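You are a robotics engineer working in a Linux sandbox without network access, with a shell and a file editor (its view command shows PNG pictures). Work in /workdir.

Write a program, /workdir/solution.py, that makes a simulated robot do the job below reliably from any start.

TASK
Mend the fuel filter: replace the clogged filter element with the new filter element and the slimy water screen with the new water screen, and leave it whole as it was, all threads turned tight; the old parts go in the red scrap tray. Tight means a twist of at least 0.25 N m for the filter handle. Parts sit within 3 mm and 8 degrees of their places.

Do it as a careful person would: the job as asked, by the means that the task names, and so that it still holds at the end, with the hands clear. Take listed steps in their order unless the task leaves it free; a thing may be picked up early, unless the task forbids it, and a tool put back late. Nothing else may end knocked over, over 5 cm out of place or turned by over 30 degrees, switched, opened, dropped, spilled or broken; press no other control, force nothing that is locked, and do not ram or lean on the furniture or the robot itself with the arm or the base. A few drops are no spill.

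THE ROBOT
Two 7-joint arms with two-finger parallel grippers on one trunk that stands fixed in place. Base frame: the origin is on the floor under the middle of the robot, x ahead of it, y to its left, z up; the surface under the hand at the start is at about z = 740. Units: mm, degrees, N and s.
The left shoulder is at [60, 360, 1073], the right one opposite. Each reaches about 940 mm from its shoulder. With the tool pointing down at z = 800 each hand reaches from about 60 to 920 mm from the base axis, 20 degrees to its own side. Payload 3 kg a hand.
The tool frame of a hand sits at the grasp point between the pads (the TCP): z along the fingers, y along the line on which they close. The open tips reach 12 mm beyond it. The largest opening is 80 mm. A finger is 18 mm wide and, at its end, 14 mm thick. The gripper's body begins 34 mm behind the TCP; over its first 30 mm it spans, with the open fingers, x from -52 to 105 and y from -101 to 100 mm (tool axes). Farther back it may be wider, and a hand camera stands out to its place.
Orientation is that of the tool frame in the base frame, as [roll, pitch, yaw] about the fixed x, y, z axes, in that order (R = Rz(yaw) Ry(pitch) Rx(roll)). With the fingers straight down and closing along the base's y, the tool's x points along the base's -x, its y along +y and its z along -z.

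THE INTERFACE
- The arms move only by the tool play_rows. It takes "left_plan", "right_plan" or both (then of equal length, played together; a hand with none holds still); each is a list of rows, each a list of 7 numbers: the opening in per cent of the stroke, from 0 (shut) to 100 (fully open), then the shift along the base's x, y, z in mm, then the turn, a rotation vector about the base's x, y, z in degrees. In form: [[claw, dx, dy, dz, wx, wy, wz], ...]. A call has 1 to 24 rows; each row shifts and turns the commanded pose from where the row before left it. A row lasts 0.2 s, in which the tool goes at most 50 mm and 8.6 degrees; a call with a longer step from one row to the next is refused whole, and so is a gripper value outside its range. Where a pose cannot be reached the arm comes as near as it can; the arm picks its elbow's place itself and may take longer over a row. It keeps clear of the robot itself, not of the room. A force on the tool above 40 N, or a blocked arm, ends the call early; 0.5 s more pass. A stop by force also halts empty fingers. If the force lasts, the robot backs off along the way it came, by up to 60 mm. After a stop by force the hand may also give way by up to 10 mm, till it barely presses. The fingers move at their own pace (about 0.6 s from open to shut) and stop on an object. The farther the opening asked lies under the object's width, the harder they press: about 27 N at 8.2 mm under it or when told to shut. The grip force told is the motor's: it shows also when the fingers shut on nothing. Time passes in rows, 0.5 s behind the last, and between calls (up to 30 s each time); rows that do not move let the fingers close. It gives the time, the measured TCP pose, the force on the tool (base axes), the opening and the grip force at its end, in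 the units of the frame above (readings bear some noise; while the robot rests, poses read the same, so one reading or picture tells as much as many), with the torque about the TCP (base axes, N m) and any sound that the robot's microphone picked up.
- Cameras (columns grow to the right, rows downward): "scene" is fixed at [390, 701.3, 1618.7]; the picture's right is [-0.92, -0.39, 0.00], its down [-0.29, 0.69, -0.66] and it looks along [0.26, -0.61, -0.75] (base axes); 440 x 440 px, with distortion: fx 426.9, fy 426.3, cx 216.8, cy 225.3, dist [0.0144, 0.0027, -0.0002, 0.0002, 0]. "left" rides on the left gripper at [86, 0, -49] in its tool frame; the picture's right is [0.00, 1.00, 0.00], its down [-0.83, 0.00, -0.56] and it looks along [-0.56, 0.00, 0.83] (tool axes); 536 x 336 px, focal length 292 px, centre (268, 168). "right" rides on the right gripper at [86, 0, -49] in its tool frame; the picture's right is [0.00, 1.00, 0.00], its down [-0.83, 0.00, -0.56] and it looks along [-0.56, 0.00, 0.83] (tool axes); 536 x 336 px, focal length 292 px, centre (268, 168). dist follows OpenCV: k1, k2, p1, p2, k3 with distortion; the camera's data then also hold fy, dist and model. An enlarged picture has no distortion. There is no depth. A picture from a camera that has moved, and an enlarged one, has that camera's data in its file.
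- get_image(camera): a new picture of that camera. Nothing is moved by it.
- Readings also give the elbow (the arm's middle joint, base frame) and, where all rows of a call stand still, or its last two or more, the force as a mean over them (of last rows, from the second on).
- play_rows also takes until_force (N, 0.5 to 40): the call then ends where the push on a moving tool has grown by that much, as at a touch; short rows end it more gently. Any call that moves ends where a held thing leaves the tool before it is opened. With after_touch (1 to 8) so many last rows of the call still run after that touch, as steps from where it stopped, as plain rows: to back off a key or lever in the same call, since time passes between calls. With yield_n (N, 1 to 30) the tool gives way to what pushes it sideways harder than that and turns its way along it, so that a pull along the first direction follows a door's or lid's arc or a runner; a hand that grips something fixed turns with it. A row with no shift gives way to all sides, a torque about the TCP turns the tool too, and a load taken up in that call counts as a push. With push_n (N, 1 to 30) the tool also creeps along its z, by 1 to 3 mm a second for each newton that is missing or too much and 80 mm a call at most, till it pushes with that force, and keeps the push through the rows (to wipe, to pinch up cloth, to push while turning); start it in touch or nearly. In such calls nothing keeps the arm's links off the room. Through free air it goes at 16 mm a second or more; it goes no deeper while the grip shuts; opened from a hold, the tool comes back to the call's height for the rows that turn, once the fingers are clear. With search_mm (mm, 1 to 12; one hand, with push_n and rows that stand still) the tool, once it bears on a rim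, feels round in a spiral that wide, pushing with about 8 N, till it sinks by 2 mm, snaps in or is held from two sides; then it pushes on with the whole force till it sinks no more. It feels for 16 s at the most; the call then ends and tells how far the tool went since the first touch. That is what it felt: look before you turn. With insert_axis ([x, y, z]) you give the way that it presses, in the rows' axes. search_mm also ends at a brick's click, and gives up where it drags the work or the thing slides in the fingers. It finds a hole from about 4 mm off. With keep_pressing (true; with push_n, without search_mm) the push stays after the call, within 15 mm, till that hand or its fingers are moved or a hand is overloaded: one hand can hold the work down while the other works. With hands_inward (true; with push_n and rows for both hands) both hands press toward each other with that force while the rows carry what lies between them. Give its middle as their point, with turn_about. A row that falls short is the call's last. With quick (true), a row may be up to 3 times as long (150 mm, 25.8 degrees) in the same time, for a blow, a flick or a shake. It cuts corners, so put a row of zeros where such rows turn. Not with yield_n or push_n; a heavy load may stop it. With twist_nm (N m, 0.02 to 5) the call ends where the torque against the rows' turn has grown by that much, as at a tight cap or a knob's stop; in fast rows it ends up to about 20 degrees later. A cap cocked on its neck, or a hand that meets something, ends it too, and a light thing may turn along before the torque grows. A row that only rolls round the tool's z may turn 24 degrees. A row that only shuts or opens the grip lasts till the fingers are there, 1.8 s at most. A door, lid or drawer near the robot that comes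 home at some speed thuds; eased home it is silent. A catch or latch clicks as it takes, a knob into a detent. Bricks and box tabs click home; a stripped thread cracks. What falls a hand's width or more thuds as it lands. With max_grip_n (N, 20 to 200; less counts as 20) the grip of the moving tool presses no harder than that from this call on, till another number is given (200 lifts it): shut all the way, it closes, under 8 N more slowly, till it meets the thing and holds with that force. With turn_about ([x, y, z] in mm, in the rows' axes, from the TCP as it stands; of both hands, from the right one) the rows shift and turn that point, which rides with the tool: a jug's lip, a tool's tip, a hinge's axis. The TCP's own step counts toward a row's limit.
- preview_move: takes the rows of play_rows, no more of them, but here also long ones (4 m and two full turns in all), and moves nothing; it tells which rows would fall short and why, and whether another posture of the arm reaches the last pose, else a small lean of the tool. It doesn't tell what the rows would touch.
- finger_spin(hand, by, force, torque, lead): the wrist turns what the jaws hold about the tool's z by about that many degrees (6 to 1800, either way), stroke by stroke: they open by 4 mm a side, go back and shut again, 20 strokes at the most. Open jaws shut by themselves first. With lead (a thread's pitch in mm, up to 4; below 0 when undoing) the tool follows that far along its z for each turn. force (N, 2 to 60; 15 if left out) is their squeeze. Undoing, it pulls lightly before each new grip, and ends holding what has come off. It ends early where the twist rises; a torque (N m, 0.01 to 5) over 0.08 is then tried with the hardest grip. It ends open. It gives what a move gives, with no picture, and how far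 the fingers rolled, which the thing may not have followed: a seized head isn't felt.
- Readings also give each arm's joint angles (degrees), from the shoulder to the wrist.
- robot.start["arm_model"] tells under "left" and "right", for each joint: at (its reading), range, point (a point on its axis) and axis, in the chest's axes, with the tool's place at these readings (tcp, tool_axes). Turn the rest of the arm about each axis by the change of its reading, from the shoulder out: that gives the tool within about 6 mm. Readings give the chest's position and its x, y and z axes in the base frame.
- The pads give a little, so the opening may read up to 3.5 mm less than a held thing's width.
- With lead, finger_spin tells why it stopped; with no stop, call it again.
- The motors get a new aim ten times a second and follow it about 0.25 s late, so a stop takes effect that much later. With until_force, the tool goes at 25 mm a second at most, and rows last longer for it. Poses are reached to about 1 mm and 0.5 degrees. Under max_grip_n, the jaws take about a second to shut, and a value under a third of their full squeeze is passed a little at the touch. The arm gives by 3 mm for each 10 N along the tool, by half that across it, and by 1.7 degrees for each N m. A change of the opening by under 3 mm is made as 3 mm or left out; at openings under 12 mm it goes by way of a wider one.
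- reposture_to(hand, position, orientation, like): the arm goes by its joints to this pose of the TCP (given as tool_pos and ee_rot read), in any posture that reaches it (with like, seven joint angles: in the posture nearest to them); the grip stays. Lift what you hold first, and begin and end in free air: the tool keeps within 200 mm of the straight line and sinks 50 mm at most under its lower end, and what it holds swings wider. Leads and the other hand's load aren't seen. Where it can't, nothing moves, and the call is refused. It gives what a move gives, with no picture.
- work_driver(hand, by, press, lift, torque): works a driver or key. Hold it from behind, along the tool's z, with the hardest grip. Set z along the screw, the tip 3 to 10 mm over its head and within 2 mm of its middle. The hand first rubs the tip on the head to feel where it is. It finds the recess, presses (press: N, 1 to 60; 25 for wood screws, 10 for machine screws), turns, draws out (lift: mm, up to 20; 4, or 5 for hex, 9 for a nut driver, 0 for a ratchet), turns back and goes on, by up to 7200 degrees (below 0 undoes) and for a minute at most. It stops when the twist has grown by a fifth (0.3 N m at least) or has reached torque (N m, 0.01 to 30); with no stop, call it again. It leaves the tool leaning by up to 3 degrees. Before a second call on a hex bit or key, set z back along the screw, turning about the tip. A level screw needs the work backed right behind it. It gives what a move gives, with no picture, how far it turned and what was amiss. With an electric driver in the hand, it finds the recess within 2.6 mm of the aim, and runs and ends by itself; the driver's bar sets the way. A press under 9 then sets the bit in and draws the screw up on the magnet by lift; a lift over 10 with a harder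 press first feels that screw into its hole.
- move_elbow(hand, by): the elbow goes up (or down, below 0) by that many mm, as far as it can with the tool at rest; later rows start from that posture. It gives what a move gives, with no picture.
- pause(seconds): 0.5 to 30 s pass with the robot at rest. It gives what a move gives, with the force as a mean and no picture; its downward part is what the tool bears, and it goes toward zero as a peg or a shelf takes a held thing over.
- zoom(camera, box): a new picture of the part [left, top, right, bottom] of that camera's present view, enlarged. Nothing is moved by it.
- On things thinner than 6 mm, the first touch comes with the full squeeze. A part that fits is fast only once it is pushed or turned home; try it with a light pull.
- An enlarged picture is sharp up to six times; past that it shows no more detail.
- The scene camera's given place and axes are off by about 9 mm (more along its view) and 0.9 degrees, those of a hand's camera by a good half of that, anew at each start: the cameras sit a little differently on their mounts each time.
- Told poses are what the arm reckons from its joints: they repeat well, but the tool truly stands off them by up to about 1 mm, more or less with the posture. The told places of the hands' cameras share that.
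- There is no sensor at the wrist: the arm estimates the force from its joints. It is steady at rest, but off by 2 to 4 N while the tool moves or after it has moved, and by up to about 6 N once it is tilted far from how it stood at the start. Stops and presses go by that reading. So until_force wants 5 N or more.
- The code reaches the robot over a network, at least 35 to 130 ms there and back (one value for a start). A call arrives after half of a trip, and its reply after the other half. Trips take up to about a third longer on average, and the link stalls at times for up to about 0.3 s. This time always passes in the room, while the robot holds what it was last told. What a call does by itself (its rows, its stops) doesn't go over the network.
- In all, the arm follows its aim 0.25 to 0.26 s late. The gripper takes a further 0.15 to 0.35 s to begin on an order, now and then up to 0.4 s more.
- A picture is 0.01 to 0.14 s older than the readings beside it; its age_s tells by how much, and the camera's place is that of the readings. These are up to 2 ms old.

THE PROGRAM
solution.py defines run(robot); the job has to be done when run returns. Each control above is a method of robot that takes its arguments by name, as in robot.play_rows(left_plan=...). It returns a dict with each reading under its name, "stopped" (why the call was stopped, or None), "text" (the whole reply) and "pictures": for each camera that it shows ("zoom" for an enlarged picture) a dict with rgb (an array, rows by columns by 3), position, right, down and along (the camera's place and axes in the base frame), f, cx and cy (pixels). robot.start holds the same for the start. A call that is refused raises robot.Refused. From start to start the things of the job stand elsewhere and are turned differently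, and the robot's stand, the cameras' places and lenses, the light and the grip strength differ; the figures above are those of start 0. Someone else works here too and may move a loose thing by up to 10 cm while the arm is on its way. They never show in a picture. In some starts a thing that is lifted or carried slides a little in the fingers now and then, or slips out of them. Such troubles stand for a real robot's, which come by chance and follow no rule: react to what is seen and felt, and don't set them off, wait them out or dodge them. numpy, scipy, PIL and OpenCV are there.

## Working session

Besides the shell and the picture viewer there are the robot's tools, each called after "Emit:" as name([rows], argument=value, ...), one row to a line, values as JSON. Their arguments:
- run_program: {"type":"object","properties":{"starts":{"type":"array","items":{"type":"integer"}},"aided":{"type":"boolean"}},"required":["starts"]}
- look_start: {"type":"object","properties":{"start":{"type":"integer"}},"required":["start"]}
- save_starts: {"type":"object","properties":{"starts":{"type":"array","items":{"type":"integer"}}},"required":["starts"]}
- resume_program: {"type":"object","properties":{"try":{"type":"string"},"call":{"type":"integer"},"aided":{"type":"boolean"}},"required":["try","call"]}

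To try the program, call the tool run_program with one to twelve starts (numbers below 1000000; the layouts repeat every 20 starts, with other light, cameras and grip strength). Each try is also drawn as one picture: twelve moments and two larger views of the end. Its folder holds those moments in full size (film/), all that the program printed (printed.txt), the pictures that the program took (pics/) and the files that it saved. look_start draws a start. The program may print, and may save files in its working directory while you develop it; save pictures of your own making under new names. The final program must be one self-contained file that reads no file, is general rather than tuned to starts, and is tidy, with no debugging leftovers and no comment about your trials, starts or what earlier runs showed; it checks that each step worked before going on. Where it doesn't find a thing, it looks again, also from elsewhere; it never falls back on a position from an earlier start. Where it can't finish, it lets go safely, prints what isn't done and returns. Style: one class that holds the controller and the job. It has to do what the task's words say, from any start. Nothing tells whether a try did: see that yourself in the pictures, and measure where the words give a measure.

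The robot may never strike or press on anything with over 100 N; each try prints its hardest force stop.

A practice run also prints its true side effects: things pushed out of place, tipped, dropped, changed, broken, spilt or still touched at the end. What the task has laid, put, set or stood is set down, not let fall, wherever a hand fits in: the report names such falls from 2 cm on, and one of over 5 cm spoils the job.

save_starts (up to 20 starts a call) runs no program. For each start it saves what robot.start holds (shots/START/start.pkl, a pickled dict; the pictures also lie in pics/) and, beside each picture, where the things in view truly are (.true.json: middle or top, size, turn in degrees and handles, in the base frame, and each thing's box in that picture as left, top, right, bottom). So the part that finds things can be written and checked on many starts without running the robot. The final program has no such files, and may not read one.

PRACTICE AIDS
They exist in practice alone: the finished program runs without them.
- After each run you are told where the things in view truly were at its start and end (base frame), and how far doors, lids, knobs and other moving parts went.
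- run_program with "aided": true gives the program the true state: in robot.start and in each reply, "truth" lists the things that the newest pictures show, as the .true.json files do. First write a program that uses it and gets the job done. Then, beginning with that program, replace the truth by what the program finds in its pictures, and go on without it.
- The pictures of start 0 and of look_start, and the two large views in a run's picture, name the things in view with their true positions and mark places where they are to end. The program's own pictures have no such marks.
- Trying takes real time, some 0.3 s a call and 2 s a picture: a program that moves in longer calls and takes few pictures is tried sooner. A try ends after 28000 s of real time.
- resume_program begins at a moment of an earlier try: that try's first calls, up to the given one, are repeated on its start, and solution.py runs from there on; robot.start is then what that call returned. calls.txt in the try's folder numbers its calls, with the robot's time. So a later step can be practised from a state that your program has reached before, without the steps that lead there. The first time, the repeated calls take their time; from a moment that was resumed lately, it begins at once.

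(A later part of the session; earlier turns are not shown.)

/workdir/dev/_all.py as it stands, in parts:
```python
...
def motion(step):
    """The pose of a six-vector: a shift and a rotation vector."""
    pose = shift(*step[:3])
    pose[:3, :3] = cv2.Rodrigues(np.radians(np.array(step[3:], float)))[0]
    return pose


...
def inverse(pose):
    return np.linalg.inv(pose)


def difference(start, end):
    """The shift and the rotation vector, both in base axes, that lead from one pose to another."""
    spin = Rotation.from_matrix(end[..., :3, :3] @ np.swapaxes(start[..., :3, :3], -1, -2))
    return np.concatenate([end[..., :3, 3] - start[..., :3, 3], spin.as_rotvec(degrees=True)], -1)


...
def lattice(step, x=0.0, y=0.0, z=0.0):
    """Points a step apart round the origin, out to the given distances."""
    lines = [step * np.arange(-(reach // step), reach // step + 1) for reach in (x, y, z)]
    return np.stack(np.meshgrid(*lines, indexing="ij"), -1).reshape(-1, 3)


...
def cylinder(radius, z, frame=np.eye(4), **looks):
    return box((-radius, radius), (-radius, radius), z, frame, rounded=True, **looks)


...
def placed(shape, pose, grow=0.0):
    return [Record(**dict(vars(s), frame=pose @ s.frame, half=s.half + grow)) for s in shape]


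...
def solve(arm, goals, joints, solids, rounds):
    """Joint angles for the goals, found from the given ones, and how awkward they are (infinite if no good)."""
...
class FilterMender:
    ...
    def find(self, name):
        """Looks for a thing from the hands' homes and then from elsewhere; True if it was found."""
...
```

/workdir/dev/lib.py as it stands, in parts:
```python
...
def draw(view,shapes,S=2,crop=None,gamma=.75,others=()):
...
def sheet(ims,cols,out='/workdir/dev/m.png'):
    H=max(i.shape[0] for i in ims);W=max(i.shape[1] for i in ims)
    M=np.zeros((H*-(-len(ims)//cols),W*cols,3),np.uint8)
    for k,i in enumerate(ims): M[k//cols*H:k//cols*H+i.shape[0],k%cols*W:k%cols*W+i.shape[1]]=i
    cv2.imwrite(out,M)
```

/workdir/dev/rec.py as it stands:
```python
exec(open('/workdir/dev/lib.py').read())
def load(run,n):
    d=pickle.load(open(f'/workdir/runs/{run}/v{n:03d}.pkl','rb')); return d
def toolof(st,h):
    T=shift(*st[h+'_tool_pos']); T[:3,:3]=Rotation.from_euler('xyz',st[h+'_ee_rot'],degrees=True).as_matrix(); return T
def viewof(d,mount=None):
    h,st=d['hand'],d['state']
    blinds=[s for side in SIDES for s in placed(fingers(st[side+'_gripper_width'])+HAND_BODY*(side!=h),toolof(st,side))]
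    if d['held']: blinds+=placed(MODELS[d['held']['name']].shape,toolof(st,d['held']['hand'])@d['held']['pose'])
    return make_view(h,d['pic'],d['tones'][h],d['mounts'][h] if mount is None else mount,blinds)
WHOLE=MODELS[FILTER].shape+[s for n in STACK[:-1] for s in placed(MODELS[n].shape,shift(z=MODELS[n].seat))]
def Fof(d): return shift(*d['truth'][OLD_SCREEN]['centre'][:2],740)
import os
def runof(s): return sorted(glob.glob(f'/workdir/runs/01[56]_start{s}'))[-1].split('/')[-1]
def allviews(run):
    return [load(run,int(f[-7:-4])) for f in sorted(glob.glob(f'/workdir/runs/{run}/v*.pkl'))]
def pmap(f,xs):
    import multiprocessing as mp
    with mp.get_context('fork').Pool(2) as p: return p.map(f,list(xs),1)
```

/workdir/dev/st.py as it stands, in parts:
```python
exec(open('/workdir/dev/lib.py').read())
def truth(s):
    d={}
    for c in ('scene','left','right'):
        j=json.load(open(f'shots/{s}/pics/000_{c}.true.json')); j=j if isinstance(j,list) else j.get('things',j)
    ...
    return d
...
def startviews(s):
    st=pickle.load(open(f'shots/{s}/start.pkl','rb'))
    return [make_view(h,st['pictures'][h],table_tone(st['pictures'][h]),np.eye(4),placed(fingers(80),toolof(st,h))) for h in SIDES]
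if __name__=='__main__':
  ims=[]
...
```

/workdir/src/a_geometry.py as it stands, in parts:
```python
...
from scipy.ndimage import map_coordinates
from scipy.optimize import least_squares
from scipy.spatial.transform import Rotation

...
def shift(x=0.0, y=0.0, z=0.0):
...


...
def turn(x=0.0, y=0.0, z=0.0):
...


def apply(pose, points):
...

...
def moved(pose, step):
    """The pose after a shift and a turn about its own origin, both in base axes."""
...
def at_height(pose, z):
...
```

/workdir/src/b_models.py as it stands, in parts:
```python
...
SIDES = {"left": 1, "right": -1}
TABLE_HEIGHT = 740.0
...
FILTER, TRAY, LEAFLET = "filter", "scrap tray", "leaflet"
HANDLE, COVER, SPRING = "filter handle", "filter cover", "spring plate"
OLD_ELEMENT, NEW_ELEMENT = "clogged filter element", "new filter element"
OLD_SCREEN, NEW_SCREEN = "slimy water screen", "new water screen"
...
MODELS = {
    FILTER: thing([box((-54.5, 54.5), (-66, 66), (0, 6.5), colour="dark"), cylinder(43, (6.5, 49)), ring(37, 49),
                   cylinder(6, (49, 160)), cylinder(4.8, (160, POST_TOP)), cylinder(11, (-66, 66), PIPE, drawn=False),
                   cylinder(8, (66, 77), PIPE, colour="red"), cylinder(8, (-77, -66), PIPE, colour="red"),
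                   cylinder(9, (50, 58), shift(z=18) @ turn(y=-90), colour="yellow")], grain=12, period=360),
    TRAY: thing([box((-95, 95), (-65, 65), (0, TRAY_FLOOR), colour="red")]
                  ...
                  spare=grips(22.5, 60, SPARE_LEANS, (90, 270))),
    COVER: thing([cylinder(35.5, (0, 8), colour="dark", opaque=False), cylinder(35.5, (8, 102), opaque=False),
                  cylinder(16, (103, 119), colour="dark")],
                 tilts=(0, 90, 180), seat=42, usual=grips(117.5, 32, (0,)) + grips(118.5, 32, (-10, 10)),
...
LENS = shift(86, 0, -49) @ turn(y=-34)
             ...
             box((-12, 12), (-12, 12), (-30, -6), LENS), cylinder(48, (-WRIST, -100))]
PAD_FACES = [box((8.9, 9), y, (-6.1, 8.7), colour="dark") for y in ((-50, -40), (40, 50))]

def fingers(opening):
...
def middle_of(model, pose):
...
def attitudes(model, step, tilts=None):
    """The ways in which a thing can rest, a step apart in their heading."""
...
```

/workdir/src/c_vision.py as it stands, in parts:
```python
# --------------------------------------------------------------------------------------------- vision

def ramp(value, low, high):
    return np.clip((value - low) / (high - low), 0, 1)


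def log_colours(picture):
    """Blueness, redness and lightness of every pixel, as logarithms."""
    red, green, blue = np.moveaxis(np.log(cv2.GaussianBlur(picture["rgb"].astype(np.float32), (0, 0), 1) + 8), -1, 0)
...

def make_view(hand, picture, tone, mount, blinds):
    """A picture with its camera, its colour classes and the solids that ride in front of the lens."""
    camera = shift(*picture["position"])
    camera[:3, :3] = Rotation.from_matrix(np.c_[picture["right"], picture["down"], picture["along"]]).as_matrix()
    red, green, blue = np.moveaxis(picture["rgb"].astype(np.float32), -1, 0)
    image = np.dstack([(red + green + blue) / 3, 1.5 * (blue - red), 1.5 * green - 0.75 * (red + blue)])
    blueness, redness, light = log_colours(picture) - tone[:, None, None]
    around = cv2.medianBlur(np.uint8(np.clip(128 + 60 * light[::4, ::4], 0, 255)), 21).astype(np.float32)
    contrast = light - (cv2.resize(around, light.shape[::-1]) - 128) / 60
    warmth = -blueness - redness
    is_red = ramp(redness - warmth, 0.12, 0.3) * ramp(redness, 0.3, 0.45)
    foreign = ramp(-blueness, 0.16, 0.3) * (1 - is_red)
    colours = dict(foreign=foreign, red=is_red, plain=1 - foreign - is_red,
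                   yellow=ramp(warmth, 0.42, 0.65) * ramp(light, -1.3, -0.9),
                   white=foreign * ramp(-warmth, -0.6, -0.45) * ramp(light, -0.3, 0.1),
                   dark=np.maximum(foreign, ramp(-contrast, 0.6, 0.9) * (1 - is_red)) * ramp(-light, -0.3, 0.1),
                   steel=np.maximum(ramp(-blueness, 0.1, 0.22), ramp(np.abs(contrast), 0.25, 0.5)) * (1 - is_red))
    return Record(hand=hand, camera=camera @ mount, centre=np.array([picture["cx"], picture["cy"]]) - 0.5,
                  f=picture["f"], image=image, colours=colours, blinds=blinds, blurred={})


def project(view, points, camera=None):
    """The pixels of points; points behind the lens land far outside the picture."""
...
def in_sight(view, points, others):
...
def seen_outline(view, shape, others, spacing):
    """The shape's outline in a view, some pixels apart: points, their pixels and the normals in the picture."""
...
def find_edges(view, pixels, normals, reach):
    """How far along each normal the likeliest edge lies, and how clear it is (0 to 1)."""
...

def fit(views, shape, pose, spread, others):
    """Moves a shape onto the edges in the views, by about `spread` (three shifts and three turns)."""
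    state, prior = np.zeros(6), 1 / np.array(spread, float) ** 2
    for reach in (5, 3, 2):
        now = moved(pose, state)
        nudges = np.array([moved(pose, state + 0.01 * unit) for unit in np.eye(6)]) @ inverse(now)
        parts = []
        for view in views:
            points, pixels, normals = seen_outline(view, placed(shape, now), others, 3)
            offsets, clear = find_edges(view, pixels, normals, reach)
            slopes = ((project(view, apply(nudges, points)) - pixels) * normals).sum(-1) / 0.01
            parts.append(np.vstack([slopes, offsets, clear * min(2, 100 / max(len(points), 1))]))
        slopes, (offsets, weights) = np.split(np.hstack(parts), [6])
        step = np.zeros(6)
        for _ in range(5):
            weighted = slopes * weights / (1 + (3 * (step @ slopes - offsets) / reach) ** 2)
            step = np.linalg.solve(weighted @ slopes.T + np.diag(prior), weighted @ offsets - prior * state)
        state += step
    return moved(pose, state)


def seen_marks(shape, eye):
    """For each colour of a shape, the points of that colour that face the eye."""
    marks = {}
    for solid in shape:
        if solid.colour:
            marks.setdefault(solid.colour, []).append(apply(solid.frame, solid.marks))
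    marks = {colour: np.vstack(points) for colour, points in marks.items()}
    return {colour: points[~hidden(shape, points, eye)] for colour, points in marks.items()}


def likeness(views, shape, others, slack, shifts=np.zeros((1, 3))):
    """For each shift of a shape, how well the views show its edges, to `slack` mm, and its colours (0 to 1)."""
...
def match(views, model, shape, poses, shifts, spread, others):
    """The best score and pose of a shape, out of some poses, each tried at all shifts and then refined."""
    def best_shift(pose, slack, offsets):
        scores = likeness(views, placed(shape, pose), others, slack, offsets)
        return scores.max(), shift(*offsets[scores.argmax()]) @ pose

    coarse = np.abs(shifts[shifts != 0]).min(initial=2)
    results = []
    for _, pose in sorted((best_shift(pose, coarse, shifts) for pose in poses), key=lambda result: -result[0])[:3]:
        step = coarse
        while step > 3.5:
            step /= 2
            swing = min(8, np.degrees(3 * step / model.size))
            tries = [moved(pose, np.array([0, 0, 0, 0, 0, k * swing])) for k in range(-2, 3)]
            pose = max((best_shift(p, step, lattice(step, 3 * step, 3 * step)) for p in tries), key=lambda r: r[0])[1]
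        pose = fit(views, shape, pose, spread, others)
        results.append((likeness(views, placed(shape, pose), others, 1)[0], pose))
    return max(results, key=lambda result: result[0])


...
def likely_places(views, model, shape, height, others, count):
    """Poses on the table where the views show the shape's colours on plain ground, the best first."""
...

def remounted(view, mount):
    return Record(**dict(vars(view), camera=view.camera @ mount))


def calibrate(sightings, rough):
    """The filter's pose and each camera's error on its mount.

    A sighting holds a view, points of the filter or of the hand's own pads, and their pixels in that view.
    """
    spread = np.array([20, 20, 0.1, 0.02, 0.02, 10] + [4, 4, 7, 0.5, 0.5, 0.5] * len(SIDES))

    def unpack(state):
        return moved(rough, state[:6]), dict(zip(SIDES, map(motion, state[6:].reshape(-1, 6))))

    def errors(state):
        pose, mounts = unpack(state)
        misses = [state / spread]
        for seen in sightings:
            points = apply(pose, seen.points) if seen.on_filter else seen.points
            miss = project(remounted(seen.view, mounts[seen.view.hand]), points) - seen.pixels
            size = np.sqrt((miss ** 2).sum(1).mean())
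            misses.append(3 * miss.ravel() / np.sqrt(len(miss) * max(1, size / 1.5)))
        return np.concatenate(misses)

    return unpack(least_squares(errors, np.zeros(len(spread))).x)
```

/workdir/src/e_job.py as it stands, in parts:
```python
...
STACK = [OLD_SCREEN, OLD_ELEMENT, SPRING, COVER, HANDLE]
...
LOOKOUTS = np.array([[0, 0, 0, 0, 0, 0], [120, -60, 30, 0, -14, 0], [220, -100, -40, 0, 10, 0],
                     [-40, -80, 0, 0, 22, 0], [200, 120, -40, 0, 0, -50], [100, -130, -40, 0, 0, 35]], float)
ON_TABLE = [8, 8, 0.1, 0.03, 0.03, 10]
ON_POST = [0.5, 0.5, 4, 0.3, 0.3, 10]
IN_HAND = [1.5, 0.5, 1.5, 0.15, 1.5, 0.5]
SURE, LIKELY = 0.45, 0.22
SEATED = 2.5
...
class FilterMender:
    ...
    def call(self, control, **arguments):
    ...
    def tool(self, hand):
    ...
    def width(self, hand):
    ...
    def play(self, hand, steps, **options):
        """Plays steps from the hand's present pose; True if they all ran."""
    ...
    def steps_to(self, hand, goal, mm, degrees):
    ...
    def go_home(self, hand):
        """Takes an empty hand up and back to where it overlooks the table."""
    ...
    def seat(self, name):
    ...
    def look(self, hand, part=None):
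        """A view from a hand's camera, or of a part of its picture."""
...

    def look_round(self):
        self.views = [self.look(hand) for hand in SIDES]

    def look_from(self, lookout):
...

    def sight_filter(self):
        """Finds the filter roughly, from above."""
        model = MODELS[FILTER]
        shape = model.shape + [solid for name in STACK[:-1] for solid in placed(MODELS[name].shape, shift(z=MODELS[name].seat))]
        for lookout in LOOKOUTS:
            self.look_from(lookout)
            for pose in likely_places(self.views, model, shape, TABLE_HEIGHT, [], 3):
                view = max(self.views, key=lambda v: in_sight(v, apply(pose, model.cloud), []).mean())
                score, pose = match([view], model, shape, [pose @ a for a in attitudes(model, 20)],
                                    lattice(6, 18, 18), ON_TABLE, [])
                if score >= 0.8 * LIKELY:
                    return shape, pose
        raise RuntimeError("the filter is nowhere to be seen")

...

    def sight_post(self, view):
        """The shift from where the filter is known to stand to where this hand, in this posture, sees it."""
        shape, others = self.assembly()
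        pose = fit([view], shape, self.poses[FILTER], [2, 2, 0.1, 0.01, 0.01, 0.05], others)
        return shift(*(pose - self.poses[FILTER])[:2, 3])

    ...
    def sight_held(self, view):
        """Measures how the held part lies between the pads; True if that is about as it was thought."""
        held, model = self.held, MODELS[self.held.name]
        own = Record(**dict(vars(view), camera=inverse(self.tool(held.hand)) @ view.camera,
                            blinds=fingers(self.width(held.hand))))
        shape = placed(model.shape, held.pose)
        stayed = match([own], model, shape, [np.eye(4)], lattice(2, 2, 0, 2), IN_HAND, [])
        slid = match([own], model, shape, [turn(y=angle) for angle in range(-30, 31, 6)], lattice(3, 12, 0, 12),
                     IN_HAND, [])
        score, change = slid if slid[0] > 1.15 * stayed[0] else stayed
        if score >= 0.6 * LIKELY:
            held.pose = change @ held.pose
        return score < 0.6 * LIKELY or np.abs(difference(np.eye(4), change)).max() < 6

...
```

```bash
cd /workdir && cat > dev/t2.py <<'EOF'
exec(open('/workdir/dev/rec.py').read())
cal=pickle.load(open('dev/cal2.pkl','rb')); ims=[]
for s in (25,24):
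    ds=allviews(runof(s)); k=[i for i,d in enumerate(ds) if FILTER in d['poses']][0]
    for d in ds[k-8:k-4] if s==25 else ds[k-4:k-2]:
        w=viewof(d,cal[s][1][d['hand']]); w.blinds=[]; T=toolof(d['state'],d['hand'])
        sc,p=match([w],MODELS[FILTER],PAD_FACES,[T],lattice(1,3,3,3),[2,2,2,.5,.5,.5],[])
        print(s,round(sc,2),difference(np.eye(4),inverse(T)@p))
        ims.append(draw(w,[placed(PAD_FACES,p)],3)[-260:])
sheet(ims,1)
ds=allviews('017_start28')[8:]
for i,o in ((2,80),(5,30)):
    ys=np.arange(o/2+6,o/2+13,.02); zs=np.arange(4,-4,-.1)
    P=np.stack(np.broadcast_arrays(9.,ys[None],zs[:,None]),-1)
    d=ds[i]; v=viewof(d,pickle.load(open('dev/cal.pkl','rb'))[28][1]['left']); T=toolof(d['state'],'left')
    px=project(v,P@T[:3,:3].T+T[:3,3]).astype(np.float32)
    g=cv2.remap(v.image[...,0],px[...,0],px[...,1],cv2.INTER_CUBIC); gy=np.gradient(cv2.GaussianBlur(g,(0,0),5).mean(0))
    print(d['state']['left_gripper_width'],ys[gy.argmax()])
EOF
python dev/t2.py
```

```text
25 0.51 [ 1.  -0.5  0.3 -0.2 -0.2 -0.1]
25 0.58 [ 0.   0.5 -0.8 -0.1 -0.1 -0. ]
25 0.32 [ 0.1  0.   0.  -0.1 -0.  -0.1]
25 0.37 [-0.9 -0.2  0.1 -0.1 -0.1 -0.1]
24 0.53 [ 0.5 -0.1  0.6  0.2  0.1  0. ]
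24 0.71 [-0.9 -0.  -0.9 -0.2 -0.  -0. ]
80.1 48.86000000000045
30.6 24.119999999999933
```

View /workdir/dev/m.png

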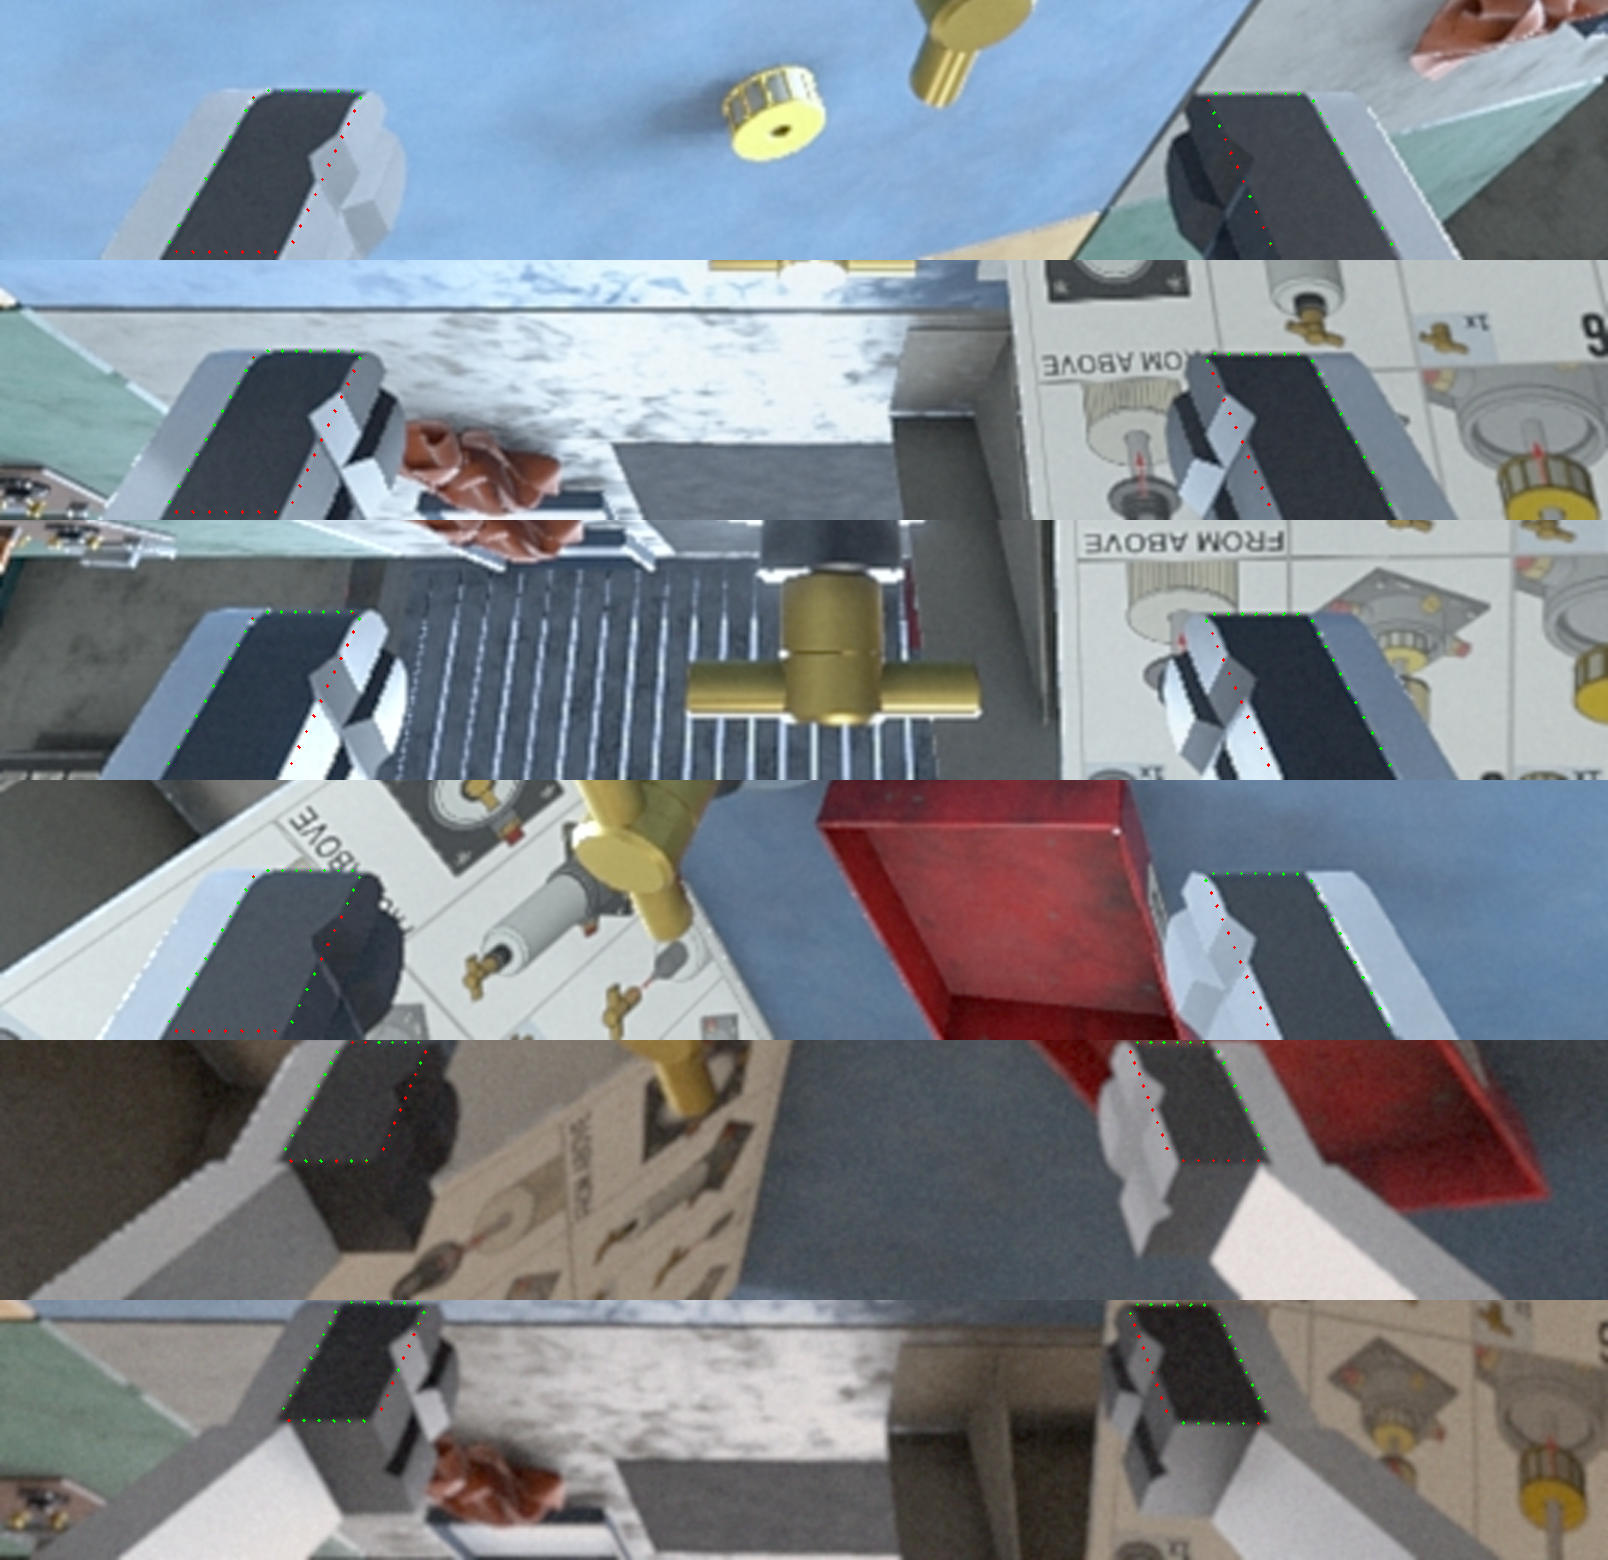

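```bash
cd /workdir && python - <<'EOF'
s=open('/workdir/src/c_vision.py').read()
a=s.index("def fit("); b=s.index("def seen_marks(")
s=s[:a]+'''def refine(targets, spread, others):
    """The state, of about the given spread, that brings shapes onto the edges in views.

    A target is a view, a shape and a function that gives the shape's pose in that view for a state.
    """
    state, prior = np.zeros(len(spread)), 1 / np.array(spread, float) ** 2
    for reach in (5, 3, 2):
        parts = []
        for view, shape, pose_for in targets:
            now = pose_for(state)
            nudges = np.array([pose_for(state + 0.01 * unit) for unit in np.eye(len(state))]) @ inverse(now)
            points, pixels, normals = seen_outline(view, placed(shape, now), others, 3)
            offsets, clear = find_edges(view, pixels, normals, reach)
            slopes = ((project(view, apply(nudges, points)) - pixels) * normals).sum(-1) / 0.01
            parts.append(np.vstack([slopes, offsets, clear * min(2, 100 / max(len(points), 1))]))
        slopes, (offsets, weights) = np.split(np.hstack(parts), [-2])
        step = np.zeros(len(state))
        for _ in range(5):
            weighted = slopes * weights / (1 + (3 * (step @ slopes - offsets) / reach) ** 2)
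            step = np.linalg.solve(weighted @ slopes.T + np.diag(prior), weighted @ offsets - prior * state)
        state += step
    return state


def fit(views, shape, pose, spread, others):
    """Moves a shape onto the edges in the views, by about `spread` (three shifts and three turns)."""
    return moved(pose, refine([(view, shape, functools.partial(moved, pose)) for view in views], spread, others))


'''+s[b:]
a=s.index("def remounted(")
s=s[:a]+'''def remounted(view, mount):
    return Record(**dict(vars(view), camera=view.camera @ mount))


def from_tool(view, blinds):
    """The view in the frame of the hand that carries its camera."""
    return Record(**dict(vars(view), camera=inverse(view.tool) @ view.camera, blinds=blinds))


def calibrate(views, shape, pose):
    """The filter's pose and each camera's error on its mount, from views that show the filter and the open pads."""
    mounts = {}
    for hand in SIDES:
        own = [from_tool(view, []) for view in views if view.hand == hand]
        shifts = lattice(2, 14, 14, 24) @ LENS[:3, :3].T
        pads = match(own, MODELS[SPRING], PAD_FACES, [np.eye(4)], shifts, [2, 2, 2, 0.5, 0.05, 0.5], [])[1]
        mounts[hand] = inverse(pads @ own[0].camera) @ own[0].camera @ inverse(pads) @ pads
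        mounts[hand] = inverse(own[0].camera) @ inverse(pads) @ own[0].camera
    score = 0
    for _ in range(2):
        now = [remounted(view, mounts[view.hand]) for view in views]
        score, pose = match(now, MODELS[FILTER], shape, [pose], lattice(4, 24, 24) * (score == 0), ON_TABLE, [])

        def errors(state):
            return dict(zip(SIDES, map(motion, state[6:].reshape(-1, 6))))

        def filter_for(view, state):
            return view.camera @ inverse(view.camera @ errors(state)[view.hand]) @ moved(pose, state[:6])

        def pads_for(view, state):
            return view.camera @ inverse(view.camera @ errors(state)[view.hand])

        targets = [(view, shape, functools.partial(filter_for, view)) for view in now]
        targets += [(own, PAD_FACES, functools.partial(pads_for, own)) for own in (from_tool(view, []) for view in now)]
        state = refine(targets, ON_TABLE + [3, 3, 3, 0.5, 0.5, 0.5] * len(SIDES), [])
        pose, mounts = moved(pose, state[:6]), {hand: mounts[hand] @ errors(state)[hand] for hand in SIDES}
    return score, pose, mounts


'''
s=s.replace("        mounts[hand] = inverse(pads @ own[0].camera) @ own[0].camera @ inverse(pads) @ pads\n","")
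s=s.replace("def make_view(hand, picture, tone, mount, blinds):","def make_view(hand, tool, picture, tone, mount, blinds):").replace("return Record(hand=hand, camera=camera @ mount, centre=np.array([picture[\"cx\"], picture[\"cy\"]]) - 0.5,\n                  f=picture[\"f\"], image=image, colours=colours, blinds=blinds, blurred={})","return Record(hand=hand, tool=tool, camera=camera @ mount, centre=np.array([picture[\"cx\"], picture[\"cy\"]]) - 0.5,\n                  f=picture[\"f\"], image=image, colours=colours, blinds=blinds, blurred={})")
s=s.replace("    coarse = np.abs(shifts[shifts != 0]).min(initial=2)\n","    coarse = np.linalg.norm(shifts[0] - shifts[1]) if len(shifts) > 1 else 0\n")
s=s.replace("lattice(4, 24, 24) * (score == 0)","lattice(4, 24, 24) if not score else lattice(1)")
s=s.replace("--- vision\n\n","--- vision\n\nON_TABLE = [8, 8, 0.1, 0.03, 0.03, 10]\nON_POST = [0.5, 0.5, 4, 0.3, 0.3, 10]\nIN_HAND = [1.5, 0.5, 1.5, 0.15, 1.5, 0.5]\n\n\n",1)
open('/workdir/src/c_vision.py','w').write(s)
s=open('/workdir/src/b_models.py').read()
s=s.replace("((-50, -40), (40, 50))","((-49.3, -40.2), (40.2, 49.3))")
open('/workdir/src/b_models.py','w').write(s)
s=open('/workdir/src/a_geometry.py').read()
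s=s.replace("from scipy.optimize import least_squares\n","")
open('/workdir/src/a_geometry.py','w').write(s)
s=open('/workdir/src/e_job.py').read()
s=s.replace("ON_TABLE = [8, 8, 0.1, 0.03, 0.03, 10]\nON_POST = [0.5, 0.5, 4, 0.3, 0.3, 10]\nIN_HAND = [1.5, 0.5, 1.5, 0.15, 1.5, 0.5]\n","")
s=s.replace("make_view(hand, picture,","make_view(hand, self.tool(hand), picture,")
s=s.replace('''        own = Record(**dict(vars(view), camera=inverse(self.tool(held.hand)) @ view.camera,
                            blinds=fingers(self.width(held.hand))))
''','''        own = from_tool(view, fingers(self.width(held.hand)))
''')
a=s.index("    def sight_filter("); b=s.index("    def sight_post(")
s=s[:a]+'''    def sight_filter(self, shape):
        """Finds the filter roughly, from above."""
        model = MODELS[FILTER]
        for lookout in LOOKOUTS:
            self.look_from(lookout)
            for pose in likely_places(self.views, model, shape, TABLE_HEIGHT, [], 3):
                view = max(self.views, key=lambda v: in_sight(v, apply(pose, model.cloud), []).mean())
                score, pose = match([view], model, shape, [pose @ a for a in attitudes(model, 20)],
                                    lattice(6, 18, 18), ON_TABLE, [])
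                if score >= LIKELY:
                    return at_height(pose, TABLE_HEIGHT)
        raise RuntimeError("the filter is nowhere to be seen")

    def measure_filter(self):
        """Views the filter from close by and from all sides, which also tells how the cameras sit on the hands."""
        shape = MODELS[FILTER].shape + placed(MODELS[HANDLE].shape[:1], shift(z=MODELS[HANDLE].seat))
        shape += [solid for name in STACK[:-1] for solid in placed(MODELS[name].shape, shift(z=MODELS[name].seat))]
        rough, views = self.sight_filter(shape), []
        for hand in SIDES:
            for heading, lean, away in ((90, 18, 255), (0, 12, 330), (0, 30, 230), (-60, 18, 255)):
                lens = shift(*middle_of(MODELS[FILTER], rough)) @ turn(y=-lean) @ turn(z=heading) @ turn(y=146)
                self.play(hand, self.steps_to(hand, lens @ shift(z=-away) @ inverse(LENS), 45, 8))
                views.append(self.look_closely(hand))
            self.go_home(hand)
        score, pose, mounts = calibrate(views, shape, rough)
        if score < LIKELY:
            raise RuntimeError("the filter could not be measured")
        self.poses[FILTER], self.mounts = pose, mounts
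        self.poses.update({name: self.seat(name) for name in STACK})

'''+s[b:]
s=s.replace('''    def look_round(self):''','''    def look_closely(self, hand):
        """A view that is taken once the arm has stopped swaying."""
        self.call("pause", seconds=0.5)
        return self.look(hand)

    def look_round(self):''')
open('/workdir/src/e_job.py','w').write(s)
for f in ('dev/rec.py','dev/st.py'):
    s=open(f).read().replace("make_view(h,d['pic']","make_view(h,toolof(st,h),d['pic']").replace("make_view(h,st['pictures']","make_view(h,toolof(st,h),st['pictures']"); open(f,'w').write(s)
EOF
cat > dev/cal.py <<'EOF'
exec(open('/workdir/dev/rec.py').read())
shape=WHOLE+placed(MODELS[HANDLE].shape[:1],shift(z=161))
def one(s):
    ds=allviews(runof(s)); k=[i for i,d in enumerate(ds) if FILTER in d['poses']][0]
    raw=[viewof(d,np.eye(4)) for d in ds[k-8:k]]; F=Fof(ds[0]); t=time.time()
    rng=np.random.default_rng(s)
    score,pose,mounts=calibrate(raw,shape,moved(F,np.r_[rng.normal(0,8,2),0,0,0,rng.normal(0,3)]))
    ps=[likeness([from_tool(remounted(v,mounts[h]),[]) for v in raw if v.hand==h],PAD_FACES,[],.3)[0] for h in SIDES]
    return s,difference(F,pose),score,pose,mounts,ps,time.time()-t
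res=pmap(one,range(20,40))
pickle.dump({r[0]:r[3:5] for r in res},open('dev/cal.pkl','wb'))
if len(sys.argv)>1:
  for s,e,sc,pose,m,ps,t in res: print(s,e[[0,1,5]],f'{sc:.2f} {ps[0]:.2f} {ps[1]:.2f} {t:.0f}s',difference(np.eye(4),m['left']),difference(np.eye(4),m['right']))
np.set_printoptions(precision=2)
E=np.array([r[1] for r in res]); print(E.mean(0),E.std(0),np.mean([r[2] for r in res]),np.mean([r[5] for r in res]))
M=np.array([difference(np.eye(4),r[4][h]) for r in res for h in SIDES]); print(M.mean(0),M.std(0))
EOF
export OMP_NUM_THREADS=1 OPENBLAS_NUM_THREADS=1; time python dev/cal.py v
```

```text
20 [1.1 0.2 0. ] 0.38 0.37 0.52 8s [ 1.1 -3.7  3.8 -0.  -0.7  0.1] [  3.1   1.3 -11.4  -0.1   0.4  -0.1]
21 [0.7 1.2 0.2] 0.40 0.46 0.60 10s [ 2.3 -0.8 -4.8  0.6 -0.2 -0.1] [ 2.8  5.7  3.2 -0.1  0.2 -0.2]
22 [0.3 1.2 0.3] 0.43 0.53 0.57 10s [ -3.8  -4.  -16.    0.3  -0.1   0.5] [-0.8  2.9 -8.8  0.3  0.4  0.4]
23 [-0.4 -0.1  0.2] 0.38 0.49 0.64 8s [1.7 0.5 1.1 0.3 0.3 0.2] [-5.7 -3.   4.2  0.2 -0.4 -0. ]
24 [ 0.1 -1.7 -0.1] 0.36 0.34 0.42 7s [-0.5 -0.2  2.7 -0.1 -0.5  0.8] [ 3.7  2.3 -9.1 -0.5 -0.2 -0.1]
25 [-0.2  1.1  0.3] 0.38 0.41 0.50 10s [ 0.3 -0.7  8.8 -0.3  0.5 -0.3] [ 1.1 -2.  -8.5  1.2 -0.3 -0.4]
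26 [ 0.8 -0.2  0. ] 0.41 0.42 0.64 8s [-3.5  0.7  2.6  0.   0.2  0. ] [ 7.6  0.4  8.6  0.5 -0.2  0.3]
27 [ 1.  -0.8 -0.1] 0.38 0.44 0.58 11s [-0.6  2.7  0.3 -0.2  0.3 -0.4] [-3.7  5.4 -3.3  0.5 -0.1 -0.6]
28 [1.5 0.3 0.3] 0.39 0.41 0.55 8s [ 6.7 -1.5 -6.6  0.2 -0.3 -0.2] [ 0.7  1.6 -7.   0.7 -0.1 -0.2]
29 [ 0.7 -0.7 -0.3] 0.40 0.40 0.48 8s [-1.9  1.3 -9.8  0.3  0.2  0.3] [ 2.   0.2  5.2  0.5 -0.1 -0. ]
30 [-0.8  0.5  0.1] 0.42 0.52 0.53 8s [-2.1  2.  -4.6 -0.1  0.3  0.1] [-5.2 -2.6  6.9  0.6  0.1 -0. ]
31 [-0.4 -0.4 -0.1] 0.37 0.46 0.52 7s [ 2.1  6.2 -2.8 -0.1 -0.8 -0.1] [-1.8  0.2 10.3  0.7 -0.4  0.5]
32 [1.1 0.4 0.2] 0.38 0.50 0.57 10s [-3.3  7.3 -5.6 -0.   0.2 -0. ] [ 2.   3.1 -0.3  0.4  0.4  0.2]
33 [-0.5  0.3 -0. ] 0.40 0.51 0.64 7s [1.5 2.8 5.1 0.3 0.6 0.7] [-3.   0.1 -4.2 -0.2 -0.2  0.4]
34 [0.1 0.5 0.2] 0.43 0.44 0.44 7s [-5.  -1.1  1.6  0.3  0.2 -0.3] [ 2.2  2.8 -4.3 -0.1  0.3 -0.1]
35 [0.2 0.5 0. ] 0.39 0.43 0.55 8s [-0.9  3.9  1.7  0.2 -0.3  0.1] [ 2.4  1.1 -1.7  0.  -0.5 -0.2]
36 [-0.6  0.5  0.2] 0.40 0.36 0.53 10s [-3.   4.1  0.6  0.4 -0.  -0.3] [1.1 0.6 6.3 0.3 0.5 0.4]
37 [ 0.4 -0.4 -0.2] 0.40 0.43 0.47 7s [-1.5 -3.   7.1  0.   0.   0.1] [ 1.3  0.4  1.  -0.1 -0.5 -0. ]
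38 [-0.9 -0.3 -0.1] 0.37 0.47 0.53 7s [-5.   0.8  0.  -0.1  0.1 -0.2] [ 3.7  4.1 -7.   1.1 -0.3  0.4]
39 [-0.6 -0.1  0.2] 0.40 0.44 0.61 7s [-1.8  0.9 -1.4  0.1 -0.2 -0.2] [ 1.1 -2.1  1.9  0.6 -0.7  0.3]
[ 0.18  0.1   0.12  0.   -0.01  0.07] [0.7  0.7  0.09 0.01 0.01 0.17] 0.3946438299165062 0.49248930126058815
[-0.06  1.02 -0.86  0.22 -0.05  0.03] [3.1  2.69 6.08 0.36 0.36 0.31]
real	1m25.216s
user	2m45.277s
sys	0m2.118s
```

```bash
cd /workdir && cat > dev/dims2.py <<'EOF'
exec(open('/workdir/dev/rec.py').read())
shape=WHOLE+placed(MODELS[HANDLE].shape[:1],shift(z=161)); cal=pickle.load(open('dev/cal.pkl','rb'))
# per solid: (radius or half x, half y, zlow, zhigh); pads: (inner, -, zlow, zhigh)
K=4*(len(shape)+1)
def one(s):
    ds=allviews(runof(s)); k=[i for i,d in enumerate(ds) if FILTER in d['poses']][0]
    pose,mounts=cal[s]; J=[];R=[];W=[]
    for d in ds[k-8:k]:
        v=viewof(d,mounts[d['hand']]); hi=6+6*(d['hand']=='right')
        for w,sh,pad in ((v,placed(shape,pose),0),(from_tool(v,[]),PAD_FACES,1)):
            rows=[]
            for i,so in enumerate(sh):
                if not so.drawn: continue
                p,px,n=seen_outline(w,[so],[placed([x],np.eye(4),-.8)[0] for x in sh if x is not so],3)
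                if not len(p): continue
                o,c=find_edges(w,px,n,2); j=np.zeros((len(p),18+K))
                sl=lambda q:((project(w,q)-px)*n).sum(1)/.01
                for a in range(6):
                    e=np.eye(6)[a]*.01
                    if not pad: j[:,a]=sl(apply(moved(pose,e)@inverse(pose),p))
                    j[:,hi+a]=sl(apply(w.camera@inverse(w.camera@motion(e)),p))
                L=apply(inverse(so.frame),p); u=L/np.maximum(so.half,1e-6); b=18+4*(len(shape) if pad else i); Rm=so.frame[:3,:3].T
                if pad:
                    inner=(np.abs(p[:,1])<40.5)*np.sign(p[:,1]); j[:,b]=sl(p+.01*inner[:,None]*[0,1,0])
                elif so.rounded: j[:,b]=sl(p+.01*(u*[1,1,0])@Rm)
                else: j[:,b]=sl(p+.01*(u*[1,0,0])@Rm); j[:,b+1]=sl(p+.01*(u*[0,1,0])@Rm)
                j[:,b+2]=sl(p+.01*((1-u[:,2:])/2*[0,0,1])@Rm)*(pad or i>0); j[:,b+3]=sl(p+.01*((1+u[:,2:])/2*[0,0,1])@Rm)
                rows.append((j,o,c))
            n=sum(len(r[1]) for r in rows)
            for j,o,c in rows: J.append(j);R.append(o);W.append(c*min(2,100/n))
    return np.vstack(J),np.concatenate(R),np.concatenate(W)
data=pmap(one,range(20,40)); x=[np.zeros(18) for _ in data]; g=np.zeros(K)
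prior=np.diag(1/np.array(ON_TABLE+[3,3,3,.5,.5,.5]*2)**2)
for it in range(6):
    H=np.eye(K)/.3**2; b=np.zeros(K); keep=[]
    for (J,R,W),xi in zip(data,x):
        w=W/(1+(1.5*(J@np.r_[xi,g]-R))**2); A=(J.T*w)@J; c=(J.T*w)@R; Ai=np.linalg.inv(A[:18,:18]+prior)
        H+=A[18:,18:]-A[18:,:18]@Ai@A[:18,18:]; b+=c[18:]-A[18:,:18]@Ai@c[:18]; keep.append((Ai,A[:18,18:],c[:18]))
    g=np.linalg.solve(H,b); x=[Ai@(c-B@g) for Ai,B,c in keep]
np.set_printoptions(precision=2); sd=np.sqrt(np.diag(np.linalg.inv(H)))
for i,so in enumerate(shape+PAD_FACES[:1]): print(so.half,so.frame[:3,3],'->',g[4*i:4*i+4],'sd',sd[4*i:4*i+4])
print(np.mean(x,0))
EOF
export OMP_NUM_THREADS=1 OPENBLAS_NUM_THREADS=1; time python dev/dims2.py
```

```text
[54.5  66.    3.25] [0.   0.   3.25] -> [ 0.09  0.01  0.   -0.12] sd [0.06 0.06 0.3  0.12]
[43.   43.   21.25] [ 0.    0.   27.75] -> [-0.1   0.    1.81 -0.41] sd [0.04 0.3  0.21 0.1 ]
[37. 37.  0.] [ 0.  0. 49.] -> [-0.06  0.    0.45  0.45] sd [0.05 0.3  0.24 0.24]
[ 6.   6.  55.5] [  0.    0.  104.5] -> [ 0.05  0.   -0.   -0.  ] sd [0.28 0.3  0.3  0.3 ]
[4.8 4.8 7. ] [  0.   0. 167.] -> [0. 0. 0. 0.] sd [0.3 0.3 0.3 0.3]
[11. 11. 66.] [ 0.  0. 24.] -> [0. 0. 0. 0.] sd [0.3 0.3 0.3 0.3]
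[8.  8.  5.5] [  0.  -71.5  24. ] -> [-0.26  0.   -0.01 -0.28] sd [0.11 0.3  0.29 0.12]
[8.  8.  5.5] [ 0.  71.5 24. ] -> [-0.26  0.    0.17  0.04] sd [0.12 0.3  0.12 0.28]
[9. 9. 4.] [-54.   0.  18.] -> [ 0.18  0.   -0.39 -0.77] sd [0.1  0.3  0.16 0.11]
[27. 27. 12.] [ 0.  0. 54.] -> [-0.2  0.   0.   0. ] sd [0.18 0.3  0.3  0.3 ]
[7. 7. 0.] [ 0.  0. 42.] -> [0. 0. 0. 0.] sd [0.3 0.3 0.3 0.3]
[7. 7. 0.] [ 0.  0. 66.] -> [0. 0. 0. 0.] sd [0.3 0.3 0.3 0.3]
[28. 28.  1.] [ 0.  0. 67.] -> [-0.31  0.    0.56  0.57] sd [0.08 0.3  0.2  0.16]
[27.5 27.5 26. ] [ 0.  0. 94.] -> [-0.26  0.    0.51  0.64] sd [0.04 0.3  0.15 0.12]
[28. 28.  1.] [  0.   0. 121.] -> [-0.25  0.    0.78 -0.48] sd [0.04 0.3  0.12 0.08]
[7. 7. 0.] [ 0.  0. 66.] -> [0. 0. 0. 0.] sd [0.3 0.3 0.3 0.3]
[7. 7. 0.] [  0.   0. 122.] -> [0. 0. 0. 0.] sd [0.3 0.3 0.3 0.3]
[20.  20.   1.5] [  0.    0.  123.5] -> [-0.14  0.    0.76 -0.47] sd [0.05 0.3  0.12 0.09]
[12.  12.   7.5] [  0.    0.  132.5] -> [0.24 0.   0.83 0.34] sd [0.08 0.3  0.15 0.13]
[35.5 35.5  4. ] [ 0.  0. 46.] -> [ 1.02  0.    0.   -0.46] sd [0.06 0.3  0.3  0.12]
[35.5 35.5 47. ] [ 0.  0. 97.] -> [ 0.49  0.   -0.92 -0.66] sd [0.03 0.3  0.11 0.1 ]
[16. 16.  8.] [  0.   0. 153.] -> [-0.21  0.   -0.48 -0.7 ] sd [0.04 0.3  0.1  0.09]
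[11. 11. 14.] [  0.   0. 175.] -> [-0.21  0.    0.03 -0.48] sd [0.04 0.3  0.1  0.09]
[0.05 4.55 7.4 ] [  8.95 -44.75   1.3 ] -> [-0.17  0.    0.02  0.28] sd [0.01 0.3  0.11 0.11]
[ 0.01 -0.05  0.01  0.   -0.   -0.    0.02  0.01  0.24  0.04 -0.01 -0.01  0.02 -0.    0.24  0.03 -0.01 -0.01]
real	0m11.879s
user	0m20.538s
sys	0m0.766s
```

```bash
cd /workdir && python - <<'EOF'
s=open('/workdir/src/b_models.py').read()
s=s.replace("((-49.3, -40.2), (40.2, 49.3))","((-49.3, -40), (40, 49.3))").replace("(-6.1, 8.7)","(-6, 9.1)")
s=s.replace("cylinder(35.5, (0, 8), colour=\"dark\", opaque=False), cylinder(35.5, (8, 102), opaque=False)","cylinder(36, (0, 7.5), colour=\"dark\", opaque=False), cylinder(36, (7.5, 101.5), opaque=False)").replace("cylinder(16, (103, 119)","cylinder(16, (102.5, 118.5)")
s=s.replace("cylinder(9, (50, 58), shift","cylinder(9, (49.5, 57), shift")
open('/workdir/src/b_models.py','w').write(s)
EOF
cat >> dev/rec.py <<'EOF'
class Fake(FilterMender):
    def __init__(self,s):
        ds=allviews(runof(s)); k=[i for i,d in enumerate(ds) if FILTER in d['poses']][0]
        st=pickle.load(open(f'/workdir/shots/{s%20}/start.pkl','rb')); super().__init__(Record(start=st))
        self.poses[FILTER],self.mounts=pickle.load(open('/workdir/dev/cal.pkl','rb'))[s]
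        self.poses.update({n:self.seat(n) for n in STACK}); self.truth=ds[-1]['truth']
        self.sets=[dict(zip(SIDES,ds[k+2*i:k+2*i+2])) for i in range(3)]; self.at=0; self.log=[]
    def look_from(self,l):
        self.at=min(2,int(np.abs(LOOKOUTS-l).sum(1).argmin())); self.look_round()
    def look(self,hand,part=None):
        d=dict(self.sets[self.at][hand])
        if part:
            p=dict(d['pic']); S=536/(part[2]-part[0])
            p['rgb']=cv2.warpAffine(p['rgb'],np.array([[S,0,(.5-part[0])*S-.5],[0,S,(.5-part[1])*S-.5]]),(536,336),flags=cv2.INTER_CUBIC)
            p.update(f=p['f']*S,cx=(p['cx']-part[0])*S,cy=(p['cy']-part[1])*S); d['pic']=p
        return viewof(d,self.mounts[hand])
    def recognise(self,name,views,guess):
        s,p=super().recognise(name,views,guess); self.log.append((name,self.at,s,p)); return s,p
    def true_xy(self,name):
        t=self.truth.get(name); return None if t is None else np.array((t.get('top') or t['centre'])[:2])
EOF
cat > dev/t.py <<'EOF'
exec(open('/workdir/dev/rec.py').read())
def one(s):
    m=Fake(s); m.look_round(); out=f'{s} '; ims=[]
    for name in (LEAFLET,TRAY,NEW_SCREEN,NEW_ELEMENT):
        m.log=[]; t=time.time(); ok=m.find(name); T=m.true_xy(name)
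        out+=f'| {name[-7:]} {time.time()-t:.0f}s '+' '.join(f"{at}:{100*sc:.0f}"+('' if T is None else '*' if np.linalg.norm(middle_of(MODELS[name],p)[:2]-T)<(25 if name==LEAFLET else 4) else 'x') for _,at,sc,p in m.log[:5])+' '
    m.look_from(LOOKOUTS[1])
    return out,cv2.resize(draw(m.views[0],[placed(MODELS[n].shape,p) for n,p in m.poses.items() if n in (LEAFLET,TRAY)],1),None,fx=.75,fy=.75,interpolation=cv2.INTER_AREA),m.poses
res=pmap(one,range(20,40))
for r in res: print(r[0])
sheet([r[1] for r in res],4); pickle.dump({s:r[2] for s,r in zip(range(20,40),res)},open('dev/poses.pkl','wb'))
EOF
export OMP_NUM_THREADS=1 OPENBLAS_NUM_THREADS=1; python dev/cal.py; time python dev/t.py
```

```text
[ 0.17  0.06  0.09  0.   -0.01  0.1 ] [0.68 0.7  0.13 0.01 0.01 0.19] 0.4203457208061022 0.48268413581451697
[-0.02  0.88 -0.56  0.22 -0.06  0.02] [3.09 2.75 6.08 0.37 0.38 0.31]
20 | leaflet 4s 0:27x 0:34x 0:60x | ap tray 5s 0:42* 0:13x 0:11x 1:49* |  screen 2s 0:61* | element 3s 0:48* 
21 | leaflet 2s 0:25x 0:88* | ap tray 43s 0:41x 0:40x 0:22x 0:12x 1:42x |  screen 1s 0:51* | element 2s 0:66* 
22 | leaflet 4s 0:36x 0:32x 0:82* | ap tray 3s 0:47* |  screen 2s 0:55* | element 9s 0:6x 0:24x 0:8x 0:7x 1:26x 
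23 | leaflet 1s 0:37x 0:57x | ap tray 1s 0:54* |  screen 1s 0:58* | element 2s 0:66* 
24 | leaflet 1s 0:77x | ap tray 2s 0:50* |  screen 1s 0:53* | element 36s 0:10x 0:5x 0:5x 0:4x 1:17x 
25 | leaflet 2s 0:17x 0:37x 0:78* | ap tray 1s 0:49* |  screen 1s 0:33* 1:64* | element 2s 0:58* 
26 | leaflet 1s 0:85* | ap tray 8s 0:43* 0:11x 0:20x 0:14x 1:6x |  screen 1s 0:46* | element 12s 0:5x 0:6x 0:5x 0:5x 1:6x 
27 | leaflet 1s 0:88* | ap tray 2s 0:50* |  screen 1s 0:41x 1:68* | element 10s 0:15x 0:9x 0:15x 0:14x 1:8x 
28 | leaflet 3s 0:27x 0:32x 0:29x 0:78* | ap tray 4s 0:45* 0:12x 0:11x 1:4x 2:51* |  screen 1s 0:63* | element 2s 0:58* 
29 | leaflet 2s 0:42x 0:89* | ap tray 2s 0:46* |  screen 1s 0:62* | element 3s 0:8x 0:70* 
30 | leaflet 1s 0:81* | ap tray 2s 0:47* |  screen 1s 0:47x | element 3s 0:7x 0:73* 
31 | leaflet 1s 0:57x | ap tray 1s 0:49* |  screen 2s  | element 22s 0:12x 0:17x 0:14x 0:9x 1:10x 
32 | leaflet 2s 0:32x 0:84* | ap tray 1s 0:50* |  screen 1s 0:51* | element 15s 0:6x 0:6x 0:13x 0:10x 1:7x 
33 | leaflet 1s 0:52x | ap tray 5s 0:44* 2:8x 2:8x 2:8x 2:8x |  screen 1s 0:47* | element 2s 0:60* 
34 | leaflet 2s 0:30x 0:40x 0:81* | ap tray 1s 0:57* |  screen 1s 0:54* | element 2s 0:67* 
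35 | leaflet 1s 0:85* | ap tray 1s 0:47* |  screen 1s 0:47* | element 3s 0:60* 
36 | leaflet 2s 0:45x 0:67x | ap tray 1s 0:48* |  screen 2s 0:31* 0:27x 1:52* | element 2s 0:59* 
37 | leaflet 1s 0:16 0:59 | ap tray 12s 0:44* 0:9x 0:15x 0:10x 1:48* |  screen 11s 0:10x 1:31x 1:1x 1:16x 2:35x | element 45s 0:19x 0:14x 0:13x 0:11x 1:21x 
38 | leaflet 1s 0:83* | ap tray 31s 0:38* 0:14x 0:12x 0:15x 1:42* |  screen 1s 0:54* | element 4s 0:8x 0:14x 0:67* 
39 | leaflet 3s 0:30x 0:46x | ap tray 3s 0:48* |  screen 2s 0:55* | element 7s 0:11x 0:16x 0:14x 0:61x 
real	3m17.728s
user	6m17.946s
sys	0m1.706s
```

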